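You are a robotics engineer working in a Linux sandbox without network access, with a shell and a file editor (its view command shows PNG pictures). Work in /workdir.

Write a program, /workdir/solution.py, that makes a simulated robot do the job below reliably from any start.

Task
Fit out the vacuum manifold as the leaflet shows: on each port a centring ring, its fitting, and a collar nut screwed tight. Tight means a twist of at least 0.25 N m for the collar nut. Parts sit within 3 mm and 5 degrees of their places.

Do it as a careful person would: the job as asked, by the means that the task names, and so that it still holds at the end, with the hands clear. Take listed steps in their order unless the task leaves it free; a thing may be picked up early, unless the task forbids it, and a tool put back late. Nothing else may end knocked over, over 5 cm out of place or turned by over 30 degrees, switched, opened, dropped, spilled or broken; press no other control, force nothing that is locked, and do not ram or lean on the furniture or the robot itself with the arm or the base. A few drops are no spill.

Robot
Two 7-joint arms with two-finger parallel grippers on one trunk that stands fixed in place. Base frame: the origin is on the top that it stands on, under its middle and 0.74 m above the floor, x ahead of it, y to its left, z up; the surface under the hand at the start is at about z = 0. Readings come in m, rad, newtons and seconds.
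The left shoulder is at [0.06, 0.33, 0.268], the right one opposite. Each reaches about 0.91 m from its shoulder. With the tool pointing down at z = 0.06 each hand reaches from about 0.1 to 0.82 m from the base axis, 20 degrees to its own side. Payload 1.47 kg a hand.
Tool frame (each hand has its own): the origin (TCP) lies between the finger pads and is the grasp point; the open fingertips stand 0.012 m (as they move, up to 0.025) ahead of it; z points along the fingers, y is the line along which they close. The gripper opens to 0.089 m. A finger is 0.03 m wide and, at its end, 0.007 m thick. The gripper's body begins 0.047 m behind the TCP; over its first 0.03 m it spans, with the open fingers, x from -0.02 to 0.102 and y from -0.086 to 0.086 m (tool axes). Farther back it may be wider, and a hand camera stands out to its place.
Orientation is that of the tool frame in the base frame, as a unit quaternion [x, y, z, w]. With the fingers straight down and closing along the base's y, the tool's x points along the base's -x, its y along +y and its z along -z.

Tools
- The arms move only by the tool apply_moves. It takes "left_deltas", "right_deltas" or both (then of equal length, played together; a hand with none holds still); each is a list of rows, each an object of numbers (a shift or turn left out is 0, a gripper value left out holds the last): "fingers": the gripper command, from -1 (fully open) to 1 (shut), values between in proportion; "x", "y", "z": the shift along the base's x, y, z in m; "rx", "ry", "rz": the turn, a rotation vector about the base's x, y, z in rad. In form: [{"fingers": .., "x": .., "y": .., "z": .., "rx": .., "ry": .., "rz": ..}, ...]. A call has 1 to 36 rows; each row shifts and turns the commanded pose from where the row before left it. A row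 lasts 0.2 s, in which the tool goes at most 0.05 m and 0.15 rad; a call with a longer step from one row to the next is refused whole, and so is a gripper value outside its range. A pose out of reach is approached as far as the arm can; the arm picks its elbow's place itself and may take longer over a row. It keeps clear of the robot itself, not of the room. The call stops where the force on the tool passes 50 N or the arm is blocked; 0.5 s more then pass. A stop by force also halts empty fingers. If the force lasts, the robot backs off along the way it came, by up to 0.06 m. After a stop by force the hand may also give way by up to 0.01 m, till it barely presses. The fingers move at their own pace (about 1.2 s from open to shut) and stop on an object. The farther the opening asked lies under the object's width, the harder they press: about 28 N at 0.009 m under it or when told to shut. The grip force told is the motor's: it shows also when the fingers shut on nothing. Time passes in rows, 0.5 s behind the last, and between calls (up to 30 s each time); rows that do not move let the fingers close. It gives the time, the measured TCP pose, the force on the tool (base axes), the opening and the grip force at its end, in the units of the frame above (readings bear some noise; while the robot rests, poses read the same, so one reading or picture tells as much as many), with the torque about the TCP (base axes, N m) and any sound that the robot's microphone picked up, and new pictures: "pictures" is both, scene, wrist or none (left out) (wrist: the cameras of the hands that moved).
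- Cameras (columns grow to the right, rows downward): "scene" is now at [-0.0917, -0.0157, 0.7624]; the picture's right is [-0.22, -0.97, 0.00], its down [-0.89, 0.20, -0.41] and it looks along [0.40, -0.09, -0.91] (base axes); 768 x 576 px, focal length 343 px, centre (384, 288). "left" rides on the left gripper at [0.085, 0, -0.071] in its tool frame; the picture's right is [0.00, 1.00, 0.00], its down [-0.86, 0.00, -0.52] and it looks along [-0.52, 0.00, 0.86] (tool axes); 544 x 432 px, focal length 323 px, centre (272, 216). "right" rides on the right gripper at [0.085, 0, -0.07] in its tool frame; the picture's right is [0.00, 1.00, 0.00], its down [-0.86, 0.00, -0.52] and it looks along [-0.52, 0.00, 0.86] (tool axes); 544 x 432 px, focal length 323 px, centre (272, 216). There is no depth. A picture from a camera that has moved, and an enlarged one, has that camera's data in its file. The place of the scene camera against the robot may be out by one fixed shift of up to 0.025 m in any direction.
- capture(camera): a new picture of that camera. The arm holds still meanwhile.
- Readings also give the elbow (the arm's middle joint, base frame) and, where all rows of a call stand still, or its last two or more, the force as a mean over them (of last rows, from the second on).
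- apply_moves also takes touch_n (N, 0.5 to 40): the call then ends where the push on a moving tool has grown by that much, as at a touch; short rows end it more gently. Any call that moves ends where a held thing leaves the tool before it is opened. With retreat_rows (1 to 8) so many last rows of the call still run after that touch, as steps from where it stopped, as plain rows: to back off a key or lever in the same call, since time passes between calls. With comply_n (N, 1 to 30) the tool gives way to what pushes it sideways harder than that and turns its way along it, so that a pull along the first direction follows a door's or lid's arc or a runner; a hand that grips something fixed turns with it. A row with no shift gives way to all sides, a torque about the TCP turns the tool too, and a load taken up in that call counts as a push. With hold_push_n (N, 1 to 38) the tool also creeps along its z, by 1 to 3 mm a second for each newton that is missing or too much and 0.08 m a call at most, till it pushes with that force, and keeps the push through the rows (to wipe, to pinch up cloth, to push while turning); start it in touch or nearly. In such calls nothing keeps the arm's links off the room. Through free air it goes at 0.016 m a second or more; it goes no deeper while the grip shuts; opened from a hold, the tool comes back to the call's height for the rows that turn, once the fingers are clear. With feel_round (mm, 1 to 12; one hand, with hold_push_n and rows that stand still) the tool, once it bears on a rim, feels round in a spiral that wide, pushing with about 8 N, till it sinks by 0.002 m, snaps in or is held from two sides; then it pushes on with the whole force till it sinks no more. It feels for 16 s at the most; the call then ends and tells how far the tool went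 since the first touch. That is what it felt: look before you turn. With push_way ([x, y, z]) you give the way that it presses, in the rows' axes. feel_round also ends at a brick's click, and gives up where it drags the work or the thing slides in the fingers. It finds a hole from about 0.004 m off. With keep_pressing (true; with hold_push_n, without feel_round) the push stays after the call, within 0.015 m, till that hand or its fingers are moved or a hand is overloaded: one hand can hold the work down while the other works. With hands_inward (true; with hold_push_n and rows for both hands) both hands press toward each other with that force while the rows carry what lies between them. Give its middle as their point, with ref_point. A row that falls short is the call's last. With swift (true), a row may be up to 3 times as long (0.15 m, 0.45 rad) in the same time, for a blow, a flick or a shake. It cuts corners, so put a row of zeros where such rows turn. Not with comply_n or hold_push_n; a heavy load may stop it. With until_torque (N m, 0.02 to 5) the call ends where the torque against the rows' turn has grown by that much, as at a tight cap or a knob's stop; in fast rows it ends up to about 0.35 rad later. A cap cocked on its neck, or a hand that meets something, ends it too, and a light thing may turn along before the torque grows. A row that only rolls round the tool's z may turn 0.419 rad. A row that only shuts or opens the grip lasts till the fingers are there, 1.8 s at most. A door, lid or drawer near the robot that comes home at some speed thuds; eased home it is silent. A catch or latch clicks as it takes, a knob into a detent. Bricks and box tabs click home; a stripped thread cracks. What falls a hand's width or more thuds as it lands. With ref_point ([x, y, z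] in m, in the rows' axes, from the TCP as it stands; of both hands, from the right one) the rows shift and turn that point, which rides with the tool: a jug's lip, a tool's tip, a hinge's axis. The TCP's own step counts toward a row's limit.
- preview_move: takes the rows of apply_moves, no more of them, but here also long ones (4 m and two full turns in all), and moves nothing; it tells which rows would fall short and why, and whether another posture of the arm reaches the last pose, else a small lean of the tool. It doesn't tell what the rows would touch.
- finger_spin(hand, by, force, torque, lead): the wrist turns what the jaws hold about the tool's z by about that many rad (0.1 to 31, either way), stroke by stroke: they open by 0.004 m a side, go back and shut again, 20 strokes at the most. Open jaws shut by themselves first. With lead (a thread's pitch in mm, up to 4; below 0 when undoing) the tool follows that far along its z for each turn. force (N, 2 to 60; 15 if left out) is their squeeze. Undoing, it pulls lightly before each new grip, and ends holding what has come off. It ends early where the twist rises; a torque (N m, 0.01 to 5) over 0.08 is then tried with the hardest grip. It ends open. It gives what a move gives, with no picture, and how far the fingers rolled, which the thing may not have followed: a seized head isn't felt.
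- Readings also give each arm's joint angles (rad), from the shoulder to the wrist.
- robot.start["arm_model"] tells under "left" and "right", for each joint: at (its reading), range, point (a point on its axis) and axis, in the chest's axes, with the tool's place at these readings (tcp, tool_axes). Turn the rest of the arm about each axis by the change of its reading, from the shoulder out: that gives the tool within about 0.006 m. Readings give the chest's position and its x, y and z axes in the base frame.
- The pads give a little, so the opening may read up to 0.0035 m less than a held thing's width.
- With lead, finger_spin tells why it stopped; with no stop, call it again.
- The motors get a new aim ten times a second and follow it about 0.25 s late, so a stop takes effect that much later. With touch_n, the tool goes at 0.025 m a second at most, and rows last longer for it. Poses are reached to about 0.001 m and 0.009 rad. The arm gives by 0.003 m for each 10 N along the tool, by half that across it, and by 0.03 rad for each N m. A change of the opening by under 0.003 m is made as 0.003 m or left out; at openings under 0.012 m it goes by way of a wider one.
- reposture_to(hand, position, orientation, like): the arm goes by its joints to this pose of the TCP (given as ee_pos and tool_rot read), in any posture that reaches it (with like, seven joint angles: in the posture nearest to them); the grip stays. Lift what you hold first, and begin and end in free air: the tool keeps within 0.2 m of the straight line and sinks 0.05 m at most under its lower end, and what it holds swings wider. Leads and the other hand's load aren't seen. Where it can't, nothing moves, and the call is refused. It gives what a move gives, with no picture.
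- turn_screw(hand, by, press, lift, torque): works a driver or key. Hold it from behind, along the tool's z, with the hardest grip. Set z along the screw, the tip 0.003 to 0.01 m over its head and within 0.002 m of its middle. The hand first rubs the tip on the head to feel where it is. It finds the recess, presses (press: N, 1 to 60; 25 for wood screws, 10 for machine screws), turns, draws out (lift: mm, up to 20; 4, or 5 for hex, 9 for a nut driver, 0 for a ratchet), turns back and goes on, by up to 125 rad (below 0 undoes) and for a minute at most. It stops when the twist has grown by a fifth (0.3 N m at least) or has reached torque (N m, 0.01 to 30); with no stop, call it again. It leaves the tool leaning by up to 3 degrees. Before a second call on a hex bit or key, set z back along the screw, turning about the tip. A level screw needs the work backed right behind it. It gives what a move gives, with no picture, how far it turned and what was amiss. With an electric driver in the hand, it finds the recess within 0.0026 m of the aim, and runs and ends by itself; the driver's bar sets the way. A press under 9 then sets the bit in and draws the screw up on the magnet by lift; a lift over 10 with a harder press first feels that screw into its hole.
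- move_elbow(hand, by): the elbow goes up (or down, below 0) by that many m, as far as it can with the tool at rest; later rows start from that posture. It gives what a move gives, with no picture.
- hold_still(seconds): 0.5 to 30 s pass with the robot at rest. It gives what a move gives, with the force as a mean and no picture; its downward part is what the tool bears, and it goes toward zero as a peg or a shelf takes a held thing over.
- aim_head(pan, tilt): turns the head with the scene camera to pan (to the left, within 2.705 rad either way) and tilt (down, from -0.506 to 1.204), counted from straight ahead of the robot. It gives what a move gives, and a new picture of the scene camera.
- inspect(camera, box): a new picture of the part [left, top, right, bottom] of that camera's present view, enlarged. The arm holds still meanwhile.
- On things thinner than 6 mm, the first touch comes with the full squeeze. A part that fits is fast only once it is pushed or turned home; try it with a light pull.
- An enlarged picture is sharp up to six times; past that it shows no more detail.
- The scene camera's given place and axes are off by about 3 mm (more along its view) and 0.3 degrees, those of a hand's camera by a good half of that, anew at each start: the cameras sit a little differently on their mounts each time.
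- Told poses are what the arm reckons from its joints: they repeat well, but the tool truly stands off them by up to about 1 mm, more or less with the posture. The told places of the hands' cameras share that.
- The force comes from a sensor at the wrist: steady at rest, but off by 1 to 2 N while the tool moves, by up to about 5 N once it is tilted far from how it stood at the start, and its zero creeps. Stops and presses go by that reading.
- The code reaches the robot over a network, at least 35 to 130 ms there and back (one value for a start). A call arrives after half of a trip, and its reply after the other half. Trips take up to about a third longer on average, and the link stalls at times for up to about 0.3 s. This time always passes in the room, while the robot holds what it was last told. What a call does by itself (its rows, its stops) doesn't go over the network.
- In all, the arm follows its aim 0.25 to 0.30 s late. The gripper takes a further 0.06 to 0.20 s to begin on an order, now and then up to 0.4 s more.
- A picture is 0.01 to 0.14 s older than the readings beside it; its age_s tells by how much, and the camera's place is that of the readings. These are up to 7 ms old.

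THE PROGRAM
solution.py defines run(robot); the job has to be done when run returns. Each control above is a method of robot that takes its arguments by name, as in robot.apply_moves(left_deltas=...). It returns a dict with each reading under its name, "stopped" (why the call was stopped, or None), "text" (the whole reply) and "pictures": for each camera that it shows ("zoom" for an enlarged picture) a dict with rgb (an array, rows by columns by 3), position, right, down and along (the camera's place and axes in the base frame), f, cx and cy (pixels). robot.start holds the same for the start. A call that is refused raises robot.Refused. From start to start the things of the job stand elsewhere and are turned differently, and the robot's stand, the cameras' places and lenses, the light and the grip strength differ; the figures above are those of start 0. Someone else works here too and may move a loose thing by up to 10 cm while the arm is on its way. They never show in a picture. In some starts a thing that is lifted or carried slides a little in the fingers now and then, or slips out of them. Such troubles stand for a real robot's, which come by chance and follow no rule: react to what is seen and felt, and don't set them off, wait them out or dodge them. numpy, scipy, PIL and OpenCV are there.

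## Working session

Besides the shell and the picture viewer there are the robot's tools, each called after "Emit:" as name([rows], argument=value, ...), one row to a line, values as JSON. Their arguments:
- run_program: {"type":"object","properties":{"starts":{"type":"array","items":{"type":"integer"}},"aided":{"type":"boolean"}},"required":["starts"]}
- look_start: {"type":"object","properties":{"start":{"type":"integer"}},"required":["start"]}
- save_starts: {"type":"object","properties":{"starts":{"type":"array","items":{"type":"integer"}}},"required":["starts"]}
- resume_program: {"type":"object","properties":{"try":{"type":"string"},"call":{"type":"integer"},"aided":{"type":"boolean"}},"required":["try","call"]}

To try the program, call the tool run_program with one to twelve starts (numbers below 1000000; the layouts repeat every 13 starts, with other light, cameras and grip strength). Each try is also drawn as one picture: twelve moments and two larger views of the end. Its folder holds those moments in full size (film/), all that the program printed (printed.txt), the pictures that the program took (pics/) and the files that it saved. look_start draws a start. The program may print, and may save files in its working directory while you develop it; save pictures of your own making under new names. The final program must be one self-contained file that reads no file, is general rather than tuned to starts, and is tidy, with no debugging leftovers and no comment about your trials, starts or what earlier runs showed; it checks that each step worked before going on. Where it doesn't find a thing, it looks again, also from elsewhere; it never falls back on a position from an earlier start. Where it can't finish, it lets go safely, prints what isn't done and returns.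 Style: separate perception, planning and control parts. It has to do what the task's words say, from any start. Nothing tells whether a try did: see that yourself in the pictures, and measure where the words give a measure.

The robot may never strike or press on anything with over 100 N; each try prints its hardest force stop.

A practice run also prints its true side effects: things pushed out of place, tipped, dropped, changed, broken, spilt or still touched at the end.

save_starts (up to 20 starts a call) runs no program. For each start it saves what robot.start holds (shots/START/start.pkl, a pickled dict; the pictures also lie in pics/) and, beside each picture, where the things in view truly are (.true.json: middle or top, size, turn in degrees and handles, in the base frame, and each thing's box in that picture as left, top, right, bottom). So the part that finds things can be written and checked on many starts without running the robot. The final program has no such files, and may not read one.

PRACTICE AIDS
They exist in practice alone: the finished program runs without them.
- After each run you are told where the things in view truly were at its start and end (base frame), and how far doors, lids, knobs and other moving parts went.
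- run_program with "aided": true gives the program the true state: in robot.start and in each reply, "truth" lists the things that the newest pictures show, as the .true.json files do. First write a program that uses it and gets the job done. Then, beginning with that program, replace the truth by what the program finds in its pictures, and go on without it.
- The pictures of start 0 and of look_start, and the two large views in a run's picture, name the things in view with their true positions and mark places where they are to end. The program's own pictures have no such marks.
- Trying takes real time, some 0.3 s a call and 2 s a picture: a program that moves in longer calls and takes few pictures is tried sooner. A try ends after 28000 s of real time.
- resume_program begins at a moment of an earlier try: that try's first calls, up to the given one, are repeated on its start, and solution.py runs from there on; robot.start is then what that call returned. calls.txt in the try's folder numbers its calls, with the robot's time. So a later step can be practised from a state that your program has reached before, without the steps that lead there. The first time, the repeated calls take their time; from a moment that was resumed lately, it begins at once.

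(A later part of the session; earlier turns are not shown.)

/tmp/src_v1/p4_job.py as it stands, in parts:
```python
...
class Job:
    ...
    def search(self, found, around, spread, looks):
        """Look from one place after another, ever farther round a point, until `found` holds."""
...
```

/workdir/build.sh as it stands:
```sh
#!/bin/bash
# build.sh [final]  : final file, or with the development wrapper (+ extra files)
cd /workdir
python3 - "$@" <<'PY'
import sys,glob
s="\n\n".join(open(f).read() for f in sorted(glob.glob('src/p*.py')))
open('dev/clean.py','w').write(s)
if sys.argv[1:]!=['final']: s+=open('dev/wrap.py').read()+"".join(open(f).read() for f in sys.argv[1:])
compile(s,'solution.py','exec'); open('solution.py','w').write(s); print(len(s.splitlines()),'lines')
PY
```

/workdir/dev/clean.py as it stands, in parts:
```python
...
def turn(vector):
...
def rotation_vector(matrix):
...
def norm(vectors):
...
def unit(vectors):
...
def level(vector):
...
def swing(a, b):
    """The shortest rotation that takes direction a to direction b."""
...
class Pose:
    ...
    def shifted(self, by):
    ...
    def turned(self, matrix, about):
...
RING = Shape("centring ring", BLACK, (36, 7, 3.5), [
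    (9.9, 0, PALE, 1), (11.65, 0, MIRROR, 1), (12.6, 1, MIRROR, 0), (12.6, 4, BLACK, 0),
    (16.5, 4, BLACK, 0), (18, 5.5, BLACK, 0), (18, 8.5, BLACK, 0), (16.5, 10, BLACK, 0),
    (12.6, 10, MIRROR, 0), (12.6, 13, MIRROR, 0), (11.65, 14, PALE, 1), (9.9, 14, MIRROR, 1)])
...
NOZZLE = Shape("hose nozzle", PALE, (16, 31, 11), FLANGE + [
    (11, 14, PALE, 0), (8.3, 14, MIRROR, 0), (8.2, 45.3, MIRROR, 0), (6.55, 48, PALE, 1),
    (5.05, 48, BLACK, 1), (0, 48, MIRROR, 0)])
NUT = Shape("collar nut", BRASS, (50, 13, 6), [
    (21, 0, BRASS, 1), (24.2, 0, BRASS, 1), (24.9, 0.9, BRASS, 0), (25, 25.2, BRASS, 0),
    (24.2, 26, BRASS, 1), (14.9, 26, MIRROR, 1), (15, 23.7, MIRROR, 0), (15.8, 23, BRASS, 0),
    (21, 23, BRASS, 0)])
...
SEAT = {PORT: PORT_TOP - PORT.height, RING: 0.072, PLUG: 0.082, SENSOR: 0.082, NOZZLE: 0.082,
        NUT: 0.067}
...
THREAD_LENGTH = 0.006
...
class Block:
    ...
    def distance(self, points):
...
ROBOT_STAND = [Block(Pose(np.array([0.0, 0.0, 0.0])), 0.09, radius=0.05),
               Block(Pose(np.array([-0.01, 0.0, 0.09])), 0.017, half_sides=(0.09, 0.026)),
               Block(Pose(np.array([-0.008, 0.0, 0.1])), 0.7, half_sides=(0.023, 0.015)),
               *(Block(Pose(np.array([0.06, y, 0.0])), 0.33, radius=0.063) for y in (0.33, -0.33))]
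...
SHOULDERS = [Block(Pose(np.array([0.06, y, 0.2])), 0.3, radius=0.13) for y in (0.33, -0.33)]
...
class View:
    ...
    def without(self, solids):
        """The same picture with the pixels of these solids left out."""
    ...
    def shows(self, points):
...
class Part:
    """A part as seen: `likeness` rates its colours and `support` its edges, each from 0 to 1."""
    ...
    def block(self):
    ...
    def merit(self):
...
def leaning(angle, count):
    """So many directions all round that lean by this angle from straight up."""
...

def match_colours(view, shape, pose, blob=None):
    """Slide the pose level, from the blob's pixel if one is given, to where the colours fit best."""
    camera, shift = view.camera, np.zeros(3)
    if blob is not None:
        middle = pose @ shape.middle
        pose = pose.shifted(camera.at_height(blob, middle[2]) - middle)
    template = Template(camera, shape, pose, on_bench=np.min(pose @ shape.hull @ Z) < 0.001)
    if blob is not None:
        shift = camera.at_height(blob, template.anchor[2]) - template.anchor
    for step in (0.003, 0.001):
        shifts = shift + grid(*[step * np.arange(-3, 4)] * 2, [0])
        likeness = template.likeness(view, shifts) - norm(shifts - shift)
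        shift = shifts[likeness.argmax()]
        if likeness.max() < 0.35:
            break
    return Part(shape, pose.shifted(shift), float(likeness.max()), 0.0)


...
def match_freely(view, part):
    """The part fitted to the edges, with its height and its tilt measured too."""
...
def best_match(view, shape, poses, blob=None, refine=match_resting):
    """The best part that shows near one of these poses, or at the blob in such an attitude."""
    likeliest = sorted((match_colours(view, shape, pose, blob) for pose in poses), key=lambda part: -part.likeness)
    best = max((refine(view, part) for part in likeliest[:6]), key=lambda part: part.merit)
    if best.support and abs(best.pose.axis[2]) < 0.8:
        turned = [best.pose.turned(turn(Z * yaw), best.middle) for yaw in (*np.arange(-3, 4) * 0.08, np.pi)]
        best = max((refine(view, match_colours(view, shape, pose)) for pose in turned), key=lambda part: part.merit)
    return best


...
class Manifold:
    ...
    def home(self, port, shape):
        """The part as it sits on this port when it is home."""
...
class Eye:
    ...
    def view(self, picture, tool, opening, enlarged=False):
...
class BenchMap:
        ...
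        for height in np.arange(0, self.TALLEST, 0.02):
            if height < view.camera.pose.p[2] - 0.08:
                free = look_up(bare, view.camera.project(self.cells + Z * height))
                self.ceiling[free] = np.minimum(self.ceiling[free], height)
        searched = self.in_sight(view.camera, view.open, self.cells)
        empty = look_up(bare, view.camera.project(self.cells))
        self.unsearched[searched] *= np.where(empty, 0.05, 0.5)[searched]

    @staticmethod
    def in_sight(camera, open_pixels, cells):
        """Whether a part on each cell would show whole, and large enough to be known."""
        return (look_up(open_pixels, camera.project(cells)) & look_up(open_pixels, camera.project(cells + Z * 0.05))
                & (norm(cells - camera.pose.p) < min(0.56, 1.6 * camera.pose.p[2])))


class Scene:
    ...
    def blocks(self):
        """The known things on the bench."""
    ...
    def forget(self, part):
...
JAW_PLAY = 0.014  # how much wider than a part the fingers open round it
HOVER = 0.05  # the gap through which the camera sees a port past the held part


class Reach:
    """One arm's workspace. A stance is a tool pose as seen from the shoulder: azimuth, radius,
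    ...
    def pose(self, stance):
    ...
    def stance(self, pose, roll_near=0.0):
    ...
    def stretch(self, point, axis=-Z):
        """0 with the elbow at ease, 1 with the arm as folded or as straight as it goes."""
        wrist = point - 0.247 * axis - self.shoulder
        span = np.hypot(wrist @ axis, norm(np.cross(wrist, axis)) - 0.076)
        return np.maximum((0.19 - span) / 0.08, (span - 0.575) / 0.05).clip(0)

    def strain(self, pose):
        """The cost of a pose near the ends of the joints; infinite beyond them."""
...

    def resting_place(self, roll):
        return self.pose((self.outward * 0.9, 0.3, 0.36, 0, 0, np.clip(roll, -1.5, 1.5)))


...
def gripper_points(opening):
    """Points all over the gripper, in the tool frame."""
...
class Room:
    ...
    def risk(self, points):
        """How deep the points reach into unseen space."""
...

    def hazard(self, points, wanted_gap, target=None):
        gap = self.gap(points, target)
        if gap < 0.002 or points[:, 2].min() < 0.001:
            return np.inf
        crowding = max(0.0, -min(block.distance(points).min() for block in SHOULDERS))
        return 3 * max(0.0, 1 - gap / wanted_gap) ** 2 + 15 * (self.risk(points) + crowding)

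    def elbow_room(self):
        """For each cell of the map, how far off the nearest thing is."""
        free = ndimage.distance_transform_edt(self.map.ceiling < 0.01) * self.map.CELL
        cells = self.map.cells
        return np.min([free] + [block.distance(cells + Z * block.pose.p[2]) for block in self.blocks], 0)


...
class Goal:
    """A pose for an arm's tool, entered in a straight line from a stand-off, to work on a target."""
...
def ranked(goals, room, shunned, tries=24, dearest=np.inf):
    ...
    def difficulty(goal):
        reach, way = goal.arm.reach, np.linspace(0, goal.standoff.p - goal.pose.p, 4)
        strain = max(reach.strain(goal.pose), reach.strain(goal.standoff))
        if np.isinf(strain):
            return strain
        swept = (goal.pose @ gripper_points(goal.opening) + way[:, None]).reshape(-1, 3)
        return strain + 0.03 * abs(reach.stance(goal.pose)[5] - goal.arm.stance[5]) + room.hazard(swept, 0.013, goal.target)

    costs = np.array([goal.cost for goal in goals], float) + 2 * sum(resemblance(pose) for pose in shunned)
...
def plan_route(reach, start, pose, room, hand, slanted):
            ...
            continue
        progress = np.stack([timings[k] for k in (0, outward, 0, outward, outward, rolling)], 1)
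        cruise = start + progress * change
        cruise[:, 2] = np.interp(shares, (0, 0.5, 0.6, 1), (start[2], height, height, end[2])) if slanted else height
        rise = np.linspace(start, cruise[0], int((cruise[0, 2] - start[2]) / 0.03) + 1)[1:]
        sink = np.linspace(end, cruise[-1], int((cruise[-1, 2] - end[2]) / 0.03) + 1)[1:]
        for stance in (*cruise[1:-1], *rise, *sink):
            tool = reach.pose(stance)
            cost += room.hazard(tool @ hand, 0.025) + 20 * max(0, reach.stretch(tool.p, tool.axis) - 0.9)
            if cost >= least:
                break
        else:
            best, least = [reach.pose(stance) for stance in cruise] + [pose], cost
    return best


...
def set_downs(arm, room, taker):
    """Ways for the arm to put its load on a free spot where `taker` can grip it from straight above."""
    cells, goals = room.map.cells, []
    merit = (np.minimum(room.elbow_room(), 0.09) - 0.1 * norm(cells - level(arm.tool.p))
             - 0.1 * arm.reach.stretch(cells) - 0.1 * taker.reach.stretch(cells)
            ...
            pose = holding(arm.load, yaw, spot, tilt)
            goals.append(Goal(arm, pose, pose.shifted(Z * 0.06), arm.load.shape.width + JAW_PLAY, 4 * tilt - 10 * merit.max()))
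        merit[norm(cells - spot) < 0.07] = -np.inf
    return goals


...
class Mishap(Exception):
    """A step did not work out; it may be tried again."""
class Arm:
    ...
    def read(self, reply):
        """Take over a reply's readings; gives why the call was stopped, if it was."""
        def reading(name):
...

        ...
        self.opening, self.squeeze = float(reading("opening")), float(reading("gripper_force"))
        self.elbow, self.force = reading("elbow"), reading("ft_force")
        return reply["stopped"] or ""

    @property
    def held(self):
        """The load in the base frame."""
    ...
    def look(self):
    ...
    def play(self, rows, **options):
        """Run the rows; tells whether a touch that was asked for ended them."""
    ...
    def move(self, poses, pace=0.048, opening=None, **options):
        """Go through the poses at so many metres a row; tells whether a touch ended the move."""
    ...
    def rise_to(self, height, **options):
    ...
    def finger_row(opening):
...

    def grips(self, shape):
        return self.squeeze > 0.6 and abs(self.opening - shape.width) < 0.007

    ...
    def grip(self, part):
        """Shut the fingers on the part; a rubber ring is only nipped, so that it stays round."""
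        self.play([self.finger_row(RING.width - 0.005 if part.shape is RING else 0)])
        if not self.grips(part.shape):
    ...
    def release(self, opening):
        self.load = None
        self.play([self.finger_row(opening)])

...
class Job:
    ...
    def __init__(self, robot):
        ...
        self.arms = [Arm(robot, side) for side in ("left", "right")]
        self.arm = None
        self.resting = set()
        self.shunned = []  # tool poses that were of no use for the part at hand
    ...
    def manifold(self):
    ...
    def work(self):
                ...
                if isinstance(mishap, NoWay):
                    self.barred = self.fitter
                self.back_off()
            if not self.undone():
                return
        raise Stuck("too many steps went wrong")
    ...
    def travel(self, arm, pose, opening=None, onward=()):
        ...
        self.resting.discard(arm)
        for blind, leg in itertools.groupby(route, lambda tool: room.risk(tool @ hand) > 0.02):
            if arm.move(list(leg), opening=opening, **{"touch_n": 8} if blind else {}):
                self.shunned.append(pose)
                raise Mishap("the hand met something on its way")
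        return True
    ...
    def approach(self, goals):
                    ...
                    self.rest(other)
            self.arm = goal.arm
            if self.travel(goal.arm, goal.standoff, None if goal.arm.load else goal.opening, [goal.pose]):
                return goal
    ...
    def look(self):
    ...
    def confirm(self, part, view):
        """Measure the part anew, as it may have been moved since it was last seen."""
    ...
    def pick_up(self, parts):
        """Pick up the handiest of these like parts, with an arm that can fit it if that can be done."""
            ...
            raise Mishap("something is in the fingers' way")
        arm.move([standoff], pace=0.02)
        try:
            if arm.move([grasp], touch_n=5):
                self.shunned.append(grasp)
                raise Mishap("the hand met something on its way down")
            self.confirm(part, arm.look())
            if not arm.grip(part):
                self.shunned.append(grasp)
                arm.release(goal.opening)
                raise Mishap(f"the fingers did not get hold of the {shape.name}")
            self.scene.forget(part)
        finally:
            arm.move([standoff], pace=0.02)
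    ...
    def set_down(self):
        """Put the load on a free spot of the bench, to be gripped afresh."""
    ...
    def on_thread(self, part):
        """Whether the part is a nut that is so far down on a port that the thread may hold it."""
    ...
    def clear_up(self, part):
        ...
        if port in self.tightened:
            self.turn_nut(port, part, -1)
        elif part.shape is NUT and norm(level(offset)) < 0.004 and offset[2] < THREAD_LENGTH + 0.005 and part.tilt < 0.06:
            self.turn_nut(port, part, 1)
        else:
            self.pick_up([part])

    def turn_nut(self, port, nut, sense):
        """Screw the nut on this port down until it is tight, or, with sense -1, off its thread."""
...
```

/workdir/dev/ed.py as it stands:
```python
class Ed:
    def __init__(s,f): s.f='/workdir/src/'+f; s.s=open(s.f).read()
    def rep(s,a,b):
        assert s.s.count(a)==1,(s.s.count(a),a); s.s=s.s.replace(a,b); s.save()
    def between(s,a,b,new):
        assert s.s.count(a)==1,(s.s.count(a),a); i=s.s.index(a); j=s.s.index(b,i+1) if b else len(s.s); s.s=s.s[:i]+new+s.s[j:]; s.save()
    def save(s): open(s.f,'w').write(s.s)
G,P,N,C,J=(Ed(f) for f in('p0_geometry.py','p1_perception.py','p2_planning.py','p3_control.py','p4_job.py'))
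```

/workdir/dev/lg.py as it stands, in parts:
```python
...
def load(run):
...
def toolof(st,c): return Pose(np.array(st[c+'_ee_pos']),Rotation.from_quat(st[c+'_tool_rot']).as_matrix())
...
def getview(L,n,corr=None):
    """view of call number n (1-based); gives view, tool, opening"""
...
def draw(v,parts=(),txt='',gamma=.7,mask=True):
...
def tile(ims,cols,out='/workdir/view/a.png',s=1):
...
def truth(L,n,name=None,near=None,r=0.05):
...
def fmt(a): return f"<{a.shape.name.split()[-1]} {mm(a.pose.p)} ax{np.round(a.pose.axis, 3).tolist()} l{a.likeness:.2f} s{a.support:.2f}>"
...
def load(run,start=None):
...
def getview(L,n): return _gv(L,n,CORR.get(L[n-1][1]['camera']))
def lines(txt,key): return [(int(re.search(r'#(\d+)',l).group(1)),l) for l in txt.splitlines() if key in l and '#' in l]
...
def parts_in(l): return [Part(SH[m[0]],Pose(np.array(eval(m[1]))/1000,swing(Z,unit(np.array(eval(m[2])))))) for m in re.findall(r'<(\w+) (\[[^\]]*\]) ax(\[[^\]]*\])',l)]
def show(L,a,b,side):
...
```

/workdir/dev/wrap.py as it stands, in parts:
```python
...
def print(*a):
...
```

```bash
cd /workdir; python3 - <<'E'
exec(open('/workdir/dev/lg.py').read())
st,L,txt=load(15,29)
for n in range(1,len(L)):
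    r=L[n-1][2]
    ks=[k for k in r if 'leant' in k]
    if ks:
        side=ks[0].split()[1]
        for j in range(n-4,n+2):
            name,k,q=L[j-1]
            if side+'_ee_pos' in q: print(j,name,[k for k in q if 'leant' in k],q['time_s'],q[side+'_ee_pos'],np.round(toolof(q,side).axis,2),q[side+'_elbow'],q[side+'_joint angles'],[(t['centre'],t['yaw'],t['tilt']) for t in q['truth'] if t['name']=='leaflet'])
        for k,l in lines(txt,''):
            if n-8<k<n+2: print(l[:200])
import json
T=json.load(open(glob.glob(f'/workdir/shots/0/pics/*scene*.true.json')[0])); print({k:str(v)[:200] for k,v in T.items()})
E
```

```text
193 apply_moves [] 314.5 [0.3848, 0.087, 0.0961] [ 0.56  0.18 -0.81] [-0.0111, 0.219, 0.535] [-0.595, -0.447, 1.456, 2.683, -0.468, 0.309, 1.644] [([0.588, -0.131, 0.133], -87.0, 0)]
194 move_elbow [] 316.4 [0.3848, 0.0874, 0.0957] [ 0.55  0.17 -0.81] [0.053, 0.2719, 0.56] [-0.436, -0.164, 1.25, 2.628, -0.99, 0.485, 2.016] [([0.588, -0.131, 0.133], -87.0, 0)]
196 apply_moves [] 320.4 [0.4512, 0.1571, 0.1] [-0.64 -0.37 -0.68] [0.2629, 0.3791, 0.4808] [-0.386, 0.627, 0.635, 1.81, 0.199, 1.431, 0.7] [([0.588, -0.131, 0.133], -87.0, 0), ([0.537, 0.491, 0.133], -89.0, 0)]
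197 apply_moves ['the left forearm leant on something, up to 11 N'] 323.5 [0.4511, 0.1566, 0.0459] [-0.64 -0.37 -0.68] [0.2848, 0.384, 0.4563] [-0.367, 0.738, 0.614, 1.817, 0.145, 1.326, 0.689] [([0.588, -0.131, 0.133], -87.0, 0), ([0.549, 0.496, 0.133], -87.0, 0)]
198 apply_moves ['the left forearm leant on something, up to 6 N'] 325.4 [0.4517, 0.1565, 0.0391] [-0.64 -0.37 -0.67] [0.2889, 0.385, 0.4501] [-0.363, 0.763, 0.607, 1.805, 0.143, 1.326, 0.682] [([0.588, -0.131, 0.133], -87.0, 0), ([0.553, 0.497, 0.133], -86.0, 0)]
[311 #191]    confirm <plug [418.0, 97.2, 18.6] ax[-0.954, -0.283, -0.096] l0.95 s0.69> -> None 
[313 #192]    grip left <plug [418.4, 97.4, 18.6] ax[-0.953, -0.291, -0.089] l0.95 s0.69> -> True tcp[384.9, 86.7, 31.1] F[-0.9, -1.3, -1.0] op0.0252 sq27.9 held<plug [418.4, 97.4, 18.6] ax[-0.949, -0
[314 #193] > set_down 
[320 #196]    approach  -> <goal left [451.5, 156.6, 39.9] st[-0.42, 0.43, 0.04, -0.67, 0.49, 0.94] c-0.01> 
[325 #198] > lose <plug [444.3, 152.0, 2.8] ax[-0.172, -0.095, 0.981] l1.00 s1.00>
194 move_elbow [] 316.4 [0.3848, 0.0874, 0.0957] [ 0.55  0.17 -0.81] [0.053, 0.2719, 0.56] [-0.436, -0.164, 1.25, 2.628, -0.99, 0.485, 2.016] [([0.588, -0.131, 0.133], -87.0, 0)]
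196 apply_moves [] 320.4 [0.4512, 0.1571, 0.1] [-0.64 -0.37 -0.68] [0.2629, 0.3791, 0.4808] [-0.386, 0.627, 0.635, 1.81, 0.199, 1.431, 0.7] [([0.588, -0.131, 0.133], -87.0, 0), ([0.537, 0.491, 0.133], -89.0, 0)]
197 apply_moves ['the left forearm leant on something, up to 11 N'] 323.5 [0.4511, 0.1566, 0.0459] [-0.64 -0.37 -0.68] [0.2848, 0.384, 0.4563] [-0.367, 0.738, 0.614, 1.817, 0.145, 1.326, 0.689] [([0.588, -0.131, 0.133], -87.0, 0), ([0.549, 0.496, 0.133], -87.0, 0)]
198 apply_moves ['the left forearm leant on something, up to 6 N'] 325.4 [0.4517, 0.1565, 0.0391] [-0.64 -0.37 -0.67] [0.2889, 0.385, 0.4501] [-0.363, 0.763, 0.607, 1.805, 0.143, 1.326, 0.682] [([0.588, -0.131, 0.133], -87.0, 0), ([0.553, 0.497, 0.133], -86.0, 0)]
199 apply_moves [] 326.7 [0.4517, 0.1566, 0.0391] [-0.64 -0.37 -0.67] [0.2889, 0.385, 0.4501] [-0.363, 0.763, 0.607, 1.805, 0.143, 1.326, 0.682] [([0.588, -0.131, 0.133], -87.0, 0), ([0.553, 0.497, 0.133], -86.0, 0)]
[311 #191]    confirm <plug [418.0, 97.2, 18.6] ax[-0.954, -0.283, -0.096] l0.95 s0.69> -> None 
[313 #192]    grip left <plug [418.4, 97.4, 18.6] ax[-0.953, -0.291, -0.089] l0.95 s0.69> -> True tcp[384.9, 86.7, 31.1] F[-0.9, -1.3, -1.0] op0.0252 sq27.9 held<plug [418.4, 97.4, 18.6] ax[-0.949, -0
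[314 #193] > set_down 
[320 #196]    approach  -> <goal left [451.5, 156.6, 39.9] st[-0.42, 0.43, 0.04, -0.67, 0.49, 0.94] c-0.01> 
[325 #198] > lose <plug [444.3, 152.0, 2.8] ax[-0.172, -0.095, 0.981] l1.00 s1.00>
{'time_s': '0.0', 'things': "[{'name': 'centring ring', 'centre': [0.143, -0.063, 0.007], 'size': [0.036, 0.036, 0.014], 'yaw': -12.0, 'tilt': 0, 'foot_top_z': [0.0, 0.014], 'box': [372, 318, 388, 334]}, {'name': 'vent plug', 'ce"}
```

View /workdir/runs/015_start28/film.png

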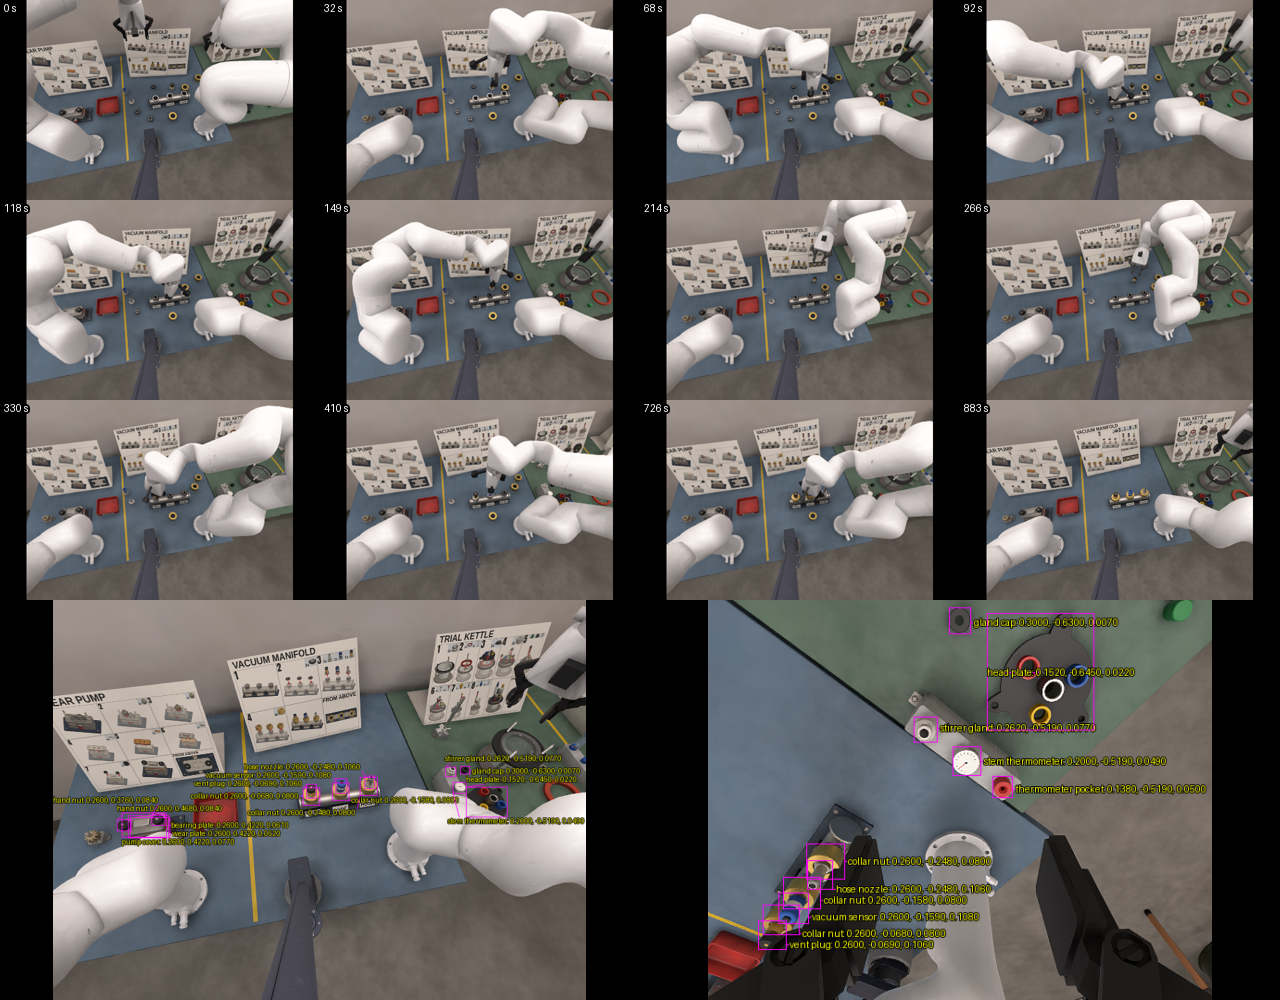

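```bash
cd /workdir; cat dev/dry.py; cat dev/gmap.py; cat dev/drops.py
```

```text
# planning smoke test: which bench places can be picked from, without the robot
exec(open('/workdir/dev/lg.py').read())
class R:
    class Refused(Exception): pass
def mkjob(s,man):
    r=R(); r.start=pickle.load(open(f'/workdir/shots/{s}/start.pkl','rb')); job=Job(r)
    job.scene.map.ceiling[:]=0; job.scene.manifold=Manifold(Pose(np.array(man))); return job
if __name__=='__main__':
    job=mkjob(12,[0.26,-0.408,0]); p=Part(NUT,Pose(np.array([0.196,-0.421,0]))); job.scene.loose=[p]
    for stacks in ([PORT],[PORT,RING,SENSOR],[PORT,RING,SENSOR,NUT]):
        job.manifold.stacks=[stacks]*3; room=Room(job.scene)
        for a in job.arms:
            gs=list(grasps(p,a,0)); ok=[g for g in gs if np.isfinite(a.reach.strain(g.pose)+a.reach.strain(g.standoff))]
            hand=gripper_points(64); res=[]
            for g in ok:
                pts=(g.pose@hand+np.linspace(0,g.standoff.p-g.pose.p,4)[:,None]).reshape(-1,3)
                d=[b.distance(pts).min() for b in room.blocks]; d[5]=1; res.append((round(min(d)*1000,1),int(np.argmin(d)),np.round(a.reach.stance(g.pose)[3:],2).tolist()))
            print(len(stacks),a.side,len(gs),len(ok),sorted(res)[::-1][:3])
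__name__='x'
exec(open('/workdir/dev/dry.py').read())
def gmap(man,shape,axis=Z,xs=np.arange(0.08,0.36,0.0125),stack=[PORT,RING,SENSOR]):
    job=mkjob(12,[*man,0]); job.manifold.stacks=[stack]*3
    print(man,shape.name,axis)
    for x in xs[::-1]:
        row=''
        for y in np.arange(man[1]+0.2,man[1]-0.21,-0.025):
            p=Part(shape,resting(shape,axis).shifted(np.array([x,y,0]))); job.scene.loose=[]
            if Room(job.scene).gap(p.hull)<0: row+=' '; continue
            job.scene.loose=[p]; room=Room(job.scene)
            g=next(ranked([g for a in job.arms for g in grasps(p,a,0)],room,[]),None)
            row+='#' if g is None else ('.' if g.arm.side=='left' else ',') if g.cost<0.2 else str(int(round(g.cost)))
        print(f'{x:.3f}',row,flush=True)
exec(open('/workdir/dev/lg.py').read())
names=[s.name for s in LOOSE_SHAPES]
for d in sorted(sum((glob.glob(f'/workdir/runs/{int(r):03d}_start*') for r in sys.argv[1:]),[])):
    run,s=d.split('/')[-1].split('_start'); st,L,txt=load(run,s)
    grips=lines(txt,'   grip ')
    for n,l in lines(txt,'left the tool'):
        g,gl=[x for x in grips if x[0]<=n][-1]; side=gl.split()[3]; r=L[n-1][2]; p=parts_in(gl)[0]
        rows=L[n-1][1][side+'_deltas']; k=int(re.search(r'row (\d+)',l).group(1))
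        got=[(x[0],x[1]) for x in lines(txt,'+<'+p.shape.name.split()[-1]) if x[0]>n][:1]
        print(run,s,side,p.shape.name,'#',n,'dt %.1f'%(r['time_s']-L[g-1][2]['time_s']),'row',k,'/',len(rows),mm([rows[max(k-2,0)].get(c,0) for c in 'xyz']),'tcp',r[side+'_ee_pos'],'->',[(t[1],t[2]) for t in truth(L,n+2,p.shape.name,np.array(r[side+'_ee_pos']),0.15)],'found',[(a,fmt([q for q in parts_in(b) if q.shape is p.shape][0])[:-13]) for a,b in got])
    for n,l in lines(txt,'find_held'):
        a,b=parts_in(l)[:2]
        if (norm(a.middle-b.middle)>0.0016 or angle_between(a.pose.axis,b.pose.axis)>0.02) and float(l.split(' s')[-1][:4])>0.55: print('   slide',run,s,n,l[l.index('> <')+2:].replace('l1.00 ','')[:150])
```

```bash
cd /workdir; python3 - <<'E'
exec(open('dev/lg.py').read())
ims=[]
st,L,txt=load(15,20)
T=txt.splitlines()
for i,l in enumerate(T):
    if 'does not sit' in l:
        n=int(re.search(r'#(\d+)',T[i-1]).group(1)); v,tool,op=getview(L,n); held=Part(NUT,tool@parts_in(T[i-1])[-1].pose); v=v.without([held.hull])
        seen=best_match(v,NOZZLE,[Pose(level(tool.p)+Z*SEAT[NOZZLE])]); fr=match_freely(v,seen); print(n,fmt(seen),fmt(fr),truth(L,n,'nozzle'))
        if len(ims)<2: ims.append(draw(v,[seen],str(n)))
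st,L,txt=load(15,30)
T=txt.splitlines()
for i,l in enumerate(T):
    if 'met something' in l:
        print('\n'.join(x[:200] for x in T[i-4:i+8])); n=int(re.search(r'#(\d+)',T[i-1]).group(1)); show(L,n,n+3,'right'); ims.append(draw(getview(L,n)[0],[],str(n)))
for s in (23,29):
    st,L,txt=load(15,s)
    print(s,[l.split('->')[1].split('held')[0] for n,l in lines(txt,' grip ') if '<ring' in l])
tile(ims,3)
E
```

```text
259 <nozzle [260.7, -198.6, 82.0] ax[0.0, 0.0, 1.0] l0.69 s0.82> <nozzle [260.9, -198.8, 82.8] ax[0.001, -0.002, 1.0] l0.69 s0.83> [('hose nozzle', [0.261, -0.198, 0.106], 0)]
283 <nozzle [260.5, -198.4, 82.0] ax[0.0, 0.0, 1.0] l0.68 s0.83> <nozzle [260.8, -198.8, 83.0] ax[0.002, -0.001, 1.0] l0.68 s0.84> [('hose nozzle', [0.261, -0.198, 0.106], 0)]
319 <nozzle [260.7, -198.5, 82.0] ax[0.0, 0.0, 1.0] l0.70 s0.84> <nozzle [260.9, -198.8, 83.0] ax[0.002, -0.001, 1.0] l0.70 s0.85> [('hose nozzle', [0.261, -0.198, 0.106], 0)]
343 <nozzle [257.4, -186.5, 82.0] ax[0.0, 0.0, 1.0] l0.72 s0.19> <nozzle [256.9, -182.7, 79.8] ax[0.016, -0.022, 1.0] l0.72 s0.24> [('hose nozzle', [0.261, -0.198, 0.106], 0)]
      PREVIEW left hand would fall short: row 11 (row 11: the arm would meet the robot's body; short by 0.007 m and 0.0 rad; no clear posture reaches the last pose from here; it does with the tool tur
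[542 #243]    approach  -> <goal right [197.7, -393.5, 31.1] st[-0.43, 0.15, 0.03, -0.02, 0.25, 0.08] c1.23> 
[542 #244]    look  -> . -nut
[542 #244]    confirm <nut [200.5, -394.6, 0.0] ax[0.0, 0.0, 1.0] l0.74 s0.92> -> None 
Trying again: the hand met something on its way down.
[546 #247] > back_off 
[546 #248]    look  -> . 
[546 #248] > pick_up [<nut [200.3, -394.5, 0.0] ax[0.0, 0.0, 1.0] l0.74 s0.92>]
[556 #253]    approach  -> <goal right [200.3, -390.8, 31.1] st[-0.41, 0.15, 0.03, 0.23, 0.1, 1.98] c1.02> 
[556 #254]    look  -> . 
[556 #254]    confirm <nut [200.4, -394.4, 0.0] ax[0.0, 0.0, 1.0] l0.74 s0.92> -> None 
[561 #257]    confirm <nut [200.4, -394.4, 0.0] ax[0.0, 0.0, 1.0] l0.74 s0.92> -> None 
244 capture 0 [0, 0, 0] {'camera': 'right'} None None None None  []
245 apply_moves 2 [-0.0, 0.0, 0.2] {} 543.1 [0.2125, -0.3988, 0.093] [0.6, 0.1, 0.4] 0.064  []
246 apply_moves 3 [-15.2, 5.4, -62.0] {'touch_n': 5} 545.2 [0.2063, -0.3967, 0.0666] [0.3, 0.5, 1.2] 0.064 stopped in row 2 (right hand): the force on the tool changed by as much as  []
247 apply_moves 3 [5.7, -2.1, 26.5] {} 546.5 [0.2113, -0.3987, 0.0938] [0.6, 0.2, 0.2] 0.064  []
23 [' True tcp[354.9, 11.4, 27.9] F[-0.3, -0.4, 0.8] op0.0318 sq2.7 ', ' False tcp[138.3, 53.1, 27.7] F[-0.1, -0.2, -0.1] op0.0409 sq0.1', ' True tcp[220.6, 179.8, 28.0] F[-0.5, -0.3, 0.4] op0.0315 sq3.3 ', ' True tcp[139.2, 52.3, 27.7] F[-0.1, -0.1, 0.8] op0.0315 sq2.7 ']
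29 [' False tcp[368.6, -67.4, 27.9] F[-0.3, -0.7, 0.1] op0.0284 sq19.3', ' False tcp[367.6, -67.4, 28.0] F[-1.1, 0.5, 3.0] op0.0268 sq14.3', ' True tcp[451.0, 202.8, 28.7] F[0.0, 0.5, 1.2] op0.0304 sq5.1 ', ' True tcp[156.2, -163.8, 28.1] F[-0.4, -0.4, 1.2] op0.032 sq3.0 ', ' True tcp[462.9, -25.1, 28.5] F[-0.1, -0.7, 0.9] op0.0317 sq3.1 ']
```

View /workdir/view/a.png

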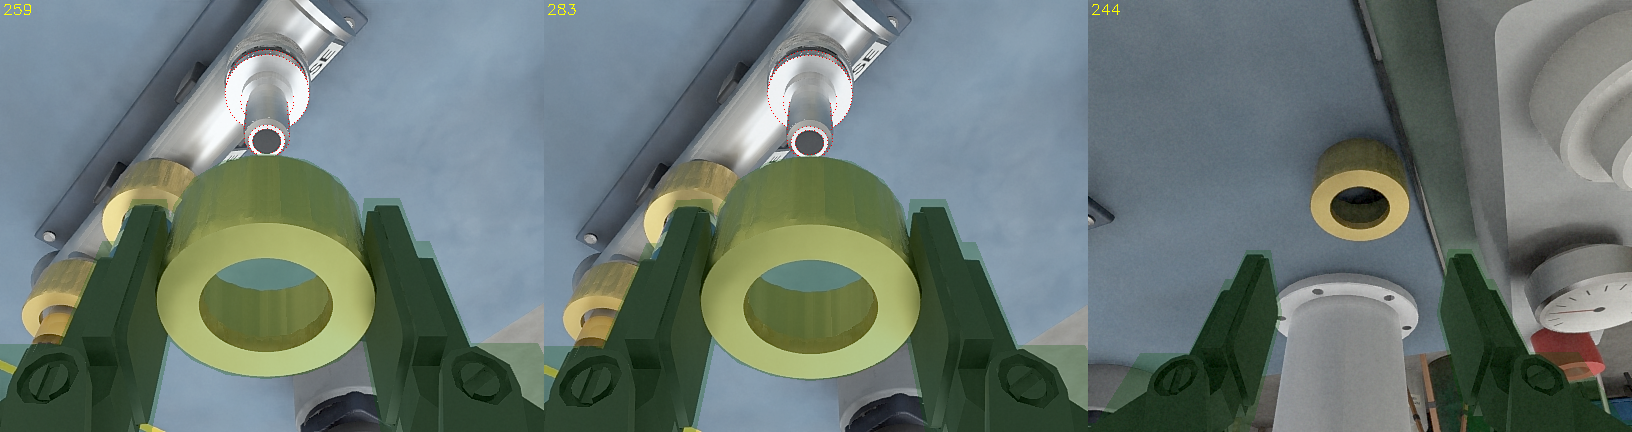

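```bash
cd /workdir; python3 - <<'E'
exec(open('dev/ed.py').read())
# --- perception
P.rep('''def match_colours(view, shape, pose, blob=None):
    """Slide the pose level, from the blob's pixel if one is given, to where the colours fit best."""''','''def match_colours(view, shape, pose, blob=None, steps=(0.003, 0.001)):
    """Slide the pose level, from the blob's pixel if one is given, to where the colours fit best."""''')
P.rep("    for step in (0.003, 0.001):\n        shifts = shift","    for step in steps:\n        shifts = shift")
P.rep('''    best = max((refine(view, part) for part in likeliest[:6]), key=lambda part: part.merit)
''','''    in_place = [match_colours(view, shape, poses[0], steps=[0.0005])] if blob is None else []
    best = max((refine(view, part) for part in likeliest[:6] + in_place), key=lambda part: part.merit)
''')
P.rep('''    @staticmethod
    def has_gone(view, part):
        if not view.shows(part.hull).all() or norm(part.middle - view.camera.pose.p) > 0.3:
            return False
''','''    def hides(self, part, eye):
        """Whether other things stand between the eye and the part."""
        sights = np.linspace(eye, part.hull, 25)
        others = [block for block in self.blocks() + ROBOT_STAND if block.pose is not part.pose]
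        return np.any([block.distance(sights) < 0 for block in others], (0, 1)).mean() > 0.15

    def has_gone(self, view, part):
        eye = view.camera.pose.p
        if not view.shows(part.hull).all() or norm(part.middle - eye) > 0.3 or self.hides(part, eye):
            return False
''')
# --- planning
N.rep('''    def resting_place(self, roll):''','''    def limbs(self, pose):
        """Points on the underside of the wrist and the forearm at this tool pose, with the elbow up."""
        cuff = pose.p - np.outer((0.19, WRIST_LENGTH), pose.axis)
        wrist = cuff[1] + WRIST_OFFSET * np.cross(unit(np.cross(pose.axis, self.shoulder - cuff[1])), pose.axis)
        elbow = self.shoulder + 0.35 * level(cuff[1] - self.shoulder) + 0.23 * Z
        forearm = wrist + np.outer((0, 0.25, 0.5), elbow - wrist)
        return np.concatenate([*(cuff[:, None] + 0.05 * UNDERSIDE), *(forearm[:, None] + 0.065 * UNDERSIDE)])

    def resting_place(self, roll):''')
N.rep('''        wrist = point - 0.247 * axis - self.shoulder
        span = np.hypot(wrist @ axis, norm(np.cross(wrist, axis)) - 0.076)''','''        wrist = point - WRIST_LENGTH * axis - self.shoulder
        span = np.hypot(wrist @ axis, norm(np.cross(wrist, axis)) - WRIST_OFFSET)''')
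N.rep('''past the held part
''','''past the held part
WRIST_LENGTH, WRIST_OFFSET = 0.247, 0.076  # from the TCP to the wrist joint, along and across the tool
UNDERSIDE = np.concatenate([[-Z], leaning(2.3, 6), leaning(np.pi / 2, 6)])
''')
N.between('''    def hazard(self''','''    def elbow_room''','''    def hazard(self, reach, pose, hand, wanted_gap, target=None):
        """The cost of what the hand's points and the limbs, which feel no touch, may meet at this pose."""
        hand, limbs = pose @ hand, reach.limbs(pose)
        gap = self.gap(hand, target)
        if limbs[:, 2].min() < 0.16:
            gap = min([gap] + [block.distance(limbs).min() for block in self.blocks if block not in ROBOT_STAND])
        if gap < 0.002 or min(hand[:, 2].min(), limbs[:, 2].min()) < 0.001:
            return np.inf
        crowding = max(0.0, -min(block.distance(hand).min() for block in SHOULDERS))
        return 3 * max(0.0, 1 - gap / wanted_gap) ** 2 + 15 * crowding + 25 * self.risk(hand) + 40 * self.risk(limbs)

''')
N.rep('''        swept = (goal.pose @ gripper_points(goal.opening) + way[:, None]).reshape(-1, 3)
        return strain + 0.03 * abs(reach.stance(goal.pose)[5] - goal.arm.stance[5]) + room.hazard(swept, 0.013, goal.target)
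''','''        swept = np.concatenate(gripper_points(goal.opening) + (way @ goal.pose.R)[:, None])
        roll = abs(reach.stance(goal.pose)[5] - goal.arm.stance[5])
        hidden = goal.target and room.gap(np.linspace(goal.pose @ goal.arm.camera.pose.p, goal.target.pose.p, 15), goal.target) < 0.008
        return strain + 0.03 * roll + 0.5 * bool(hidden) + room.hazard(reach, goal.pose, swept, 0.013, goal.target)
''')
N.rep("cost += room.hazard(tool @ hand, 0.025) +","cost += room.hazard(reach, tool, hand, 0.025) +")
N.rep('''    """Ways for the arm to put its load on a free spot where `taker` can grip it from straight above."""
    cells, goals = room.map.cells, []
''','''    """Ways for the arm to put its load on a free spot, where `taker` can grip it or stand it up."""
    cells, opening, goals = room.map.cells, arm.load.shape.width + JAW_PLAY, []
''')
N.rep('''            goals.append(Goal(arm, pose, pose.shifted(Z * 0.06), arm.load.shape.width + JAW_PLAY, 4 * tilt - 10 * merit.max()))
''','''            goals.append(Goal(arm, pose, pose.shifted(Z * 0.06), opening, 4 * tilt - 10 * merit.max()))
            if tilt > 1:
                regrip = pose.turned(turn(rotation_vector(swing(Z, (pose @ arm.load.pose).axis)) / 2), spot + Z * 0.05)
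                goals[-1].cost += min(5, taker.reach.strain(regrip) + room.hazard(taker.reach, regrip, gripper_points(opening), 0.013))
''')
# --- control
C.rep('''        self.elbow, self.force = reading("elbow"), reading("ft_force")
        return reply["stopped"] or ""
''','''        self.elbow, self.force = reading("elbow"), reading("ft_force")
        return next((key for key in reply if "leant on" in key), reply["stopped"] or "")
''')
C.rep('''"""Take over a reply's readings; gives why the call was stopped, if it was."""''','''"""Take over a reply's readings; gives what the arm leant on or why it stopped, if it did."""''')
C.rep('''    def grips(self, shape):''','''    def set_fingers(self, opening):
        """Drive the fingers to this opening or onto what is in their way; they may lag or overrun."""
        for _ in range(3):
            miss = self.opening - opening
            if miss < -0.002 or (miss > 0.002 and self.squeeze < 10):
                self.play([self.finger_row(opening)])

    def grips(self, shape):''')
C.rep("        self.play([self.finger_row(RING.width - 0.005 if part.shape is RING else 0)])","        self.set_fingers(RING.width - 0.005 if part.shape is RING else 0)")
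C.rep("        self.load = None\n        self.play([self.finger_row(opening)])","        self.load = None\n        self.set_fingers(opening)")
# --- job
J.rep("        self.arm = None\n        self.resting","        self.arm, self.goal = None, None\n        self.resting")
J.rep('''                    self.barred = self.fitter
''','''                    self.barred = self.fitter
                elif self.goal:
                    self.shunned.append(self.goal.pose)
''')
J.rep('''        for blind, leg in itertools.groupby(route, lambda tool: room.risk(tool @ hand) > 0.02):
            if arm.move(list(leg), opening=opening, **{"touch_n": 8} if blind else {}):
                self.shunned.append(pose)
''','''        for blind, leg in itertools.groupby(route, lambda tool: room.risk(np.r_[tool @ hand, arm.reach.limbs(tool)]) > 0.02):
            if arm.move(list(leg), opening=opening, **{"touch_n": 8} if blind else {}):
''')
J.rep("            self.arm = goal.arm\n","            self.arm, self.goal = goal.arm, goal\n")
J.rep('''        arm.move([standoff], pace=0.02)
        try:
            if arm.move([grasp], touch_n=5):
                self.shunned.append(grasp)
                raise Mishap("the hand met something on its way down")
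            self.confirm(part, arm.look())
            if not arm.grip(part):
                self.shunned.append(grasp)
''','''        arm.move([standoff], pace=0.02)
        arm.set_fingers(goal.opening)
        try:
            if arm.move([grasp], touch_n=5):
                raise Mishap("the hand met something on its way down")
            if not self.scene.hides(part, arm.tool @ arm.camera.pose.p):
                self.confirm(part, arm.look())
            if not arm.grip(part):
''')
E
bash build.sh; python3 - <<'E'
exec(open('/workdir/dev/lg.py').read())
st,L,txt=load(15,21)
for n,l in lines(txt,' spin ')[1:5]:
    print(l[:150], L[n-1][1], {k:v for k,v in L[n-1][2].items() if k in('fingers rolled','strokes','stopped')}, L[n-1][2]['text'][-260:].split('\n')[-2:], truth(L,n,'nut',np.array([0.26,-0.108,0])))
E
```

```text
1790 lines
[374 #213]    spin left 25.0000 0.4500 -> True tcp[259.7, -19.8, 96.7] F[0.0, -0.3, -0.4] op0.0749 sq0.0 {'hand': 'left', 'by': 25.0, 'force': 30, 'torque': 0.45, 'lead': 2.0} {'stopped': 'the twist at the wrist rose to the torque asked for', 'fingers rolled': 1.763, 'strokes': 3} ['strokes: 3', 'stopped: the twist at the wrist rose to the torque asked for'] []
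[439 #246]    spin right 25.0000 0.4500 -> True tcp[260.3, -107.5, 102.0] F[-0.1, -0.1, -0.3] op0.0742 sq0.0 {'hand': 'right', 'by': 25.0, 'force': 30, 'torque': 0.45, 'lead': 2.0} {'stopped': 'the twist at the wrist rose to the torque asked for', 'fingers rolled': 0.0, 'strokes': 2} ['strokes: 2', 'stopped: the twist at the wrist rose to the torque asked for'] [('collar nut', [0.26, -0.108, 0.086], 0)]
[515 #254]    spin right -25.0000 0.9000 -> False tcp[259.5, -108.9, 109.0] F[-0.1, -0.2, -0.2] op0.0749 sq0.1 {'hand': 'right', 'by': -25.0, 'force': 30, 'torque': 0.9, 'lead': -2.0} {'stopped': None, 'fingers rolled': -14.486, 'strokes': 5} ['fingers rolled: -14.486', 'strokes: 5'] [('collar nut', [0.26, -0.108, 0.086], 0)]
[546 #264]    spin right 25.0000 0.4500 -> True tcp[259.9, -107.3, 102.4] F[0.1, -0.1, -0.4] op0.0749 sq0.0 {'hand': 'right', 'by': 25.0, 'force': 30, 'torque': 0.45, 'lead': 2.0} {'stopped': 'the twist at the wrist rose to the torque asked for', 'fingers rolled': 0.279, 'strokes': 2} ['strokes: 2', 'stopped: the twist at the wrist rose to the torque asked for'] [('collar nut', [0.26, -0.108, 0.086], 0)]
```

```bash
cd /workdir; python3 - <<'E'
exec(open('dev/ed.py').read())
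J.rep('''            self.scene.forget(part)
        finally:''','''            if self.on_thread(part) and arm.rise_to(grasp.p[2] + 0.01, touch_n=15):
                arm.release(goal.opening)
                raise Mishap("the thread still holds the nut")
            self.scene.forget(part)
        finally:''')
J.rep('''            self.turn_nut(port, part, -1)
''','''            self.turn_nut(port, part, -1)
            self.scene.forget(part)
            self.pick_up([Part(NUT, self.manifold.home(port, NUT).pose.shifted(Z * THREAD_LENGTH))])
            self.set_down()
''')
E
bash build.sh; python3 dev/drops.py 9 10 11 12 13 14 15 2>&1 | grep -v slide | sed 's/row.*tcp//; s/found.*<\([a-z]*\)/found/' | cut -c1-175
```

```text
1796 lines
Traceback (most recent call last):
  File "/workdir/dev/drops.py", line 4, in <module>
    run,s=d.split('/')[-1].split('_start'); st,L,txt=load(run,s)
                                                     ~~~~^^^^^^^
  File "<string>", line 43, in load
FileNotFoundError: [Errno 2] No such file or directory: '/workdir/runs/009_start0/log.pkl'
```

```bash
cd /workdir && ls && wc -l src/*.py && cat build.sh && ls dev runs
```

```text
build.sh
dev
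mont.py
pics
runs
shots
solution.py
src
src_v0
start0
view
  262 src/p0_geometry.py
  633 src/p1_perception.py
  258 src/p2_planning.py
  144 src/p3_control.py
  422 src/p4_job.py
 1719 total
#!/bin/bash
# build.sh [final]  : final file, or with the development wrapper (+ extra files)
cd /workdir
python3 - "$@" <<'PY'
import sys,glob
s="\n\n".join(open(f).read() for f in sorted(glob.glob('src/p*.py')))
open('dev/clean.py','w').write(s)
if sys.argv[1:]!=['final']: s+=open('dev/wrap.py').read()+"".join(open(f).read() for f in sys.argv[1:])
compile(s,'solution.py','exec'); open('solution.py','w').write(s); print(len(s.splitlines()),'lines')
PY
dev:
base.py
clean.py
drops.py
dry.py
ed.py
errs.py
errs2.py
errs3.py
gmap.py
h1.py
keys.py
kin.py
lg.py
lineups.pkl
m1.py
m2.py
m3.py
m4.py
m5.py
m6.py
news.py
nuts.py
t1.py
t2.py
t3.py
vis.py
wrap.py

runs:
002_start12
003_start0
004_start0
005_start0
006_start0
007_start9
009_start0
010_start0
010_start1
010_start2
010_start3
011_start0
011_start1
011_start10
011_start11
011_start12
011_start3
011_start4
011_start5
011_start6
011_start7
011_start8
011_start9
012_start1
012_start12
012_start18
012_start6
013_start12
014_start12
015_start12
015_start19
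015_start20
015_start21
015_start22
015_start23
015_start24
015_start25
015_start27
015_start28
015_start29
015_start30
016_start21
017_start21
018_start21
019_start21
020_start21
021_start21
022_start21
```

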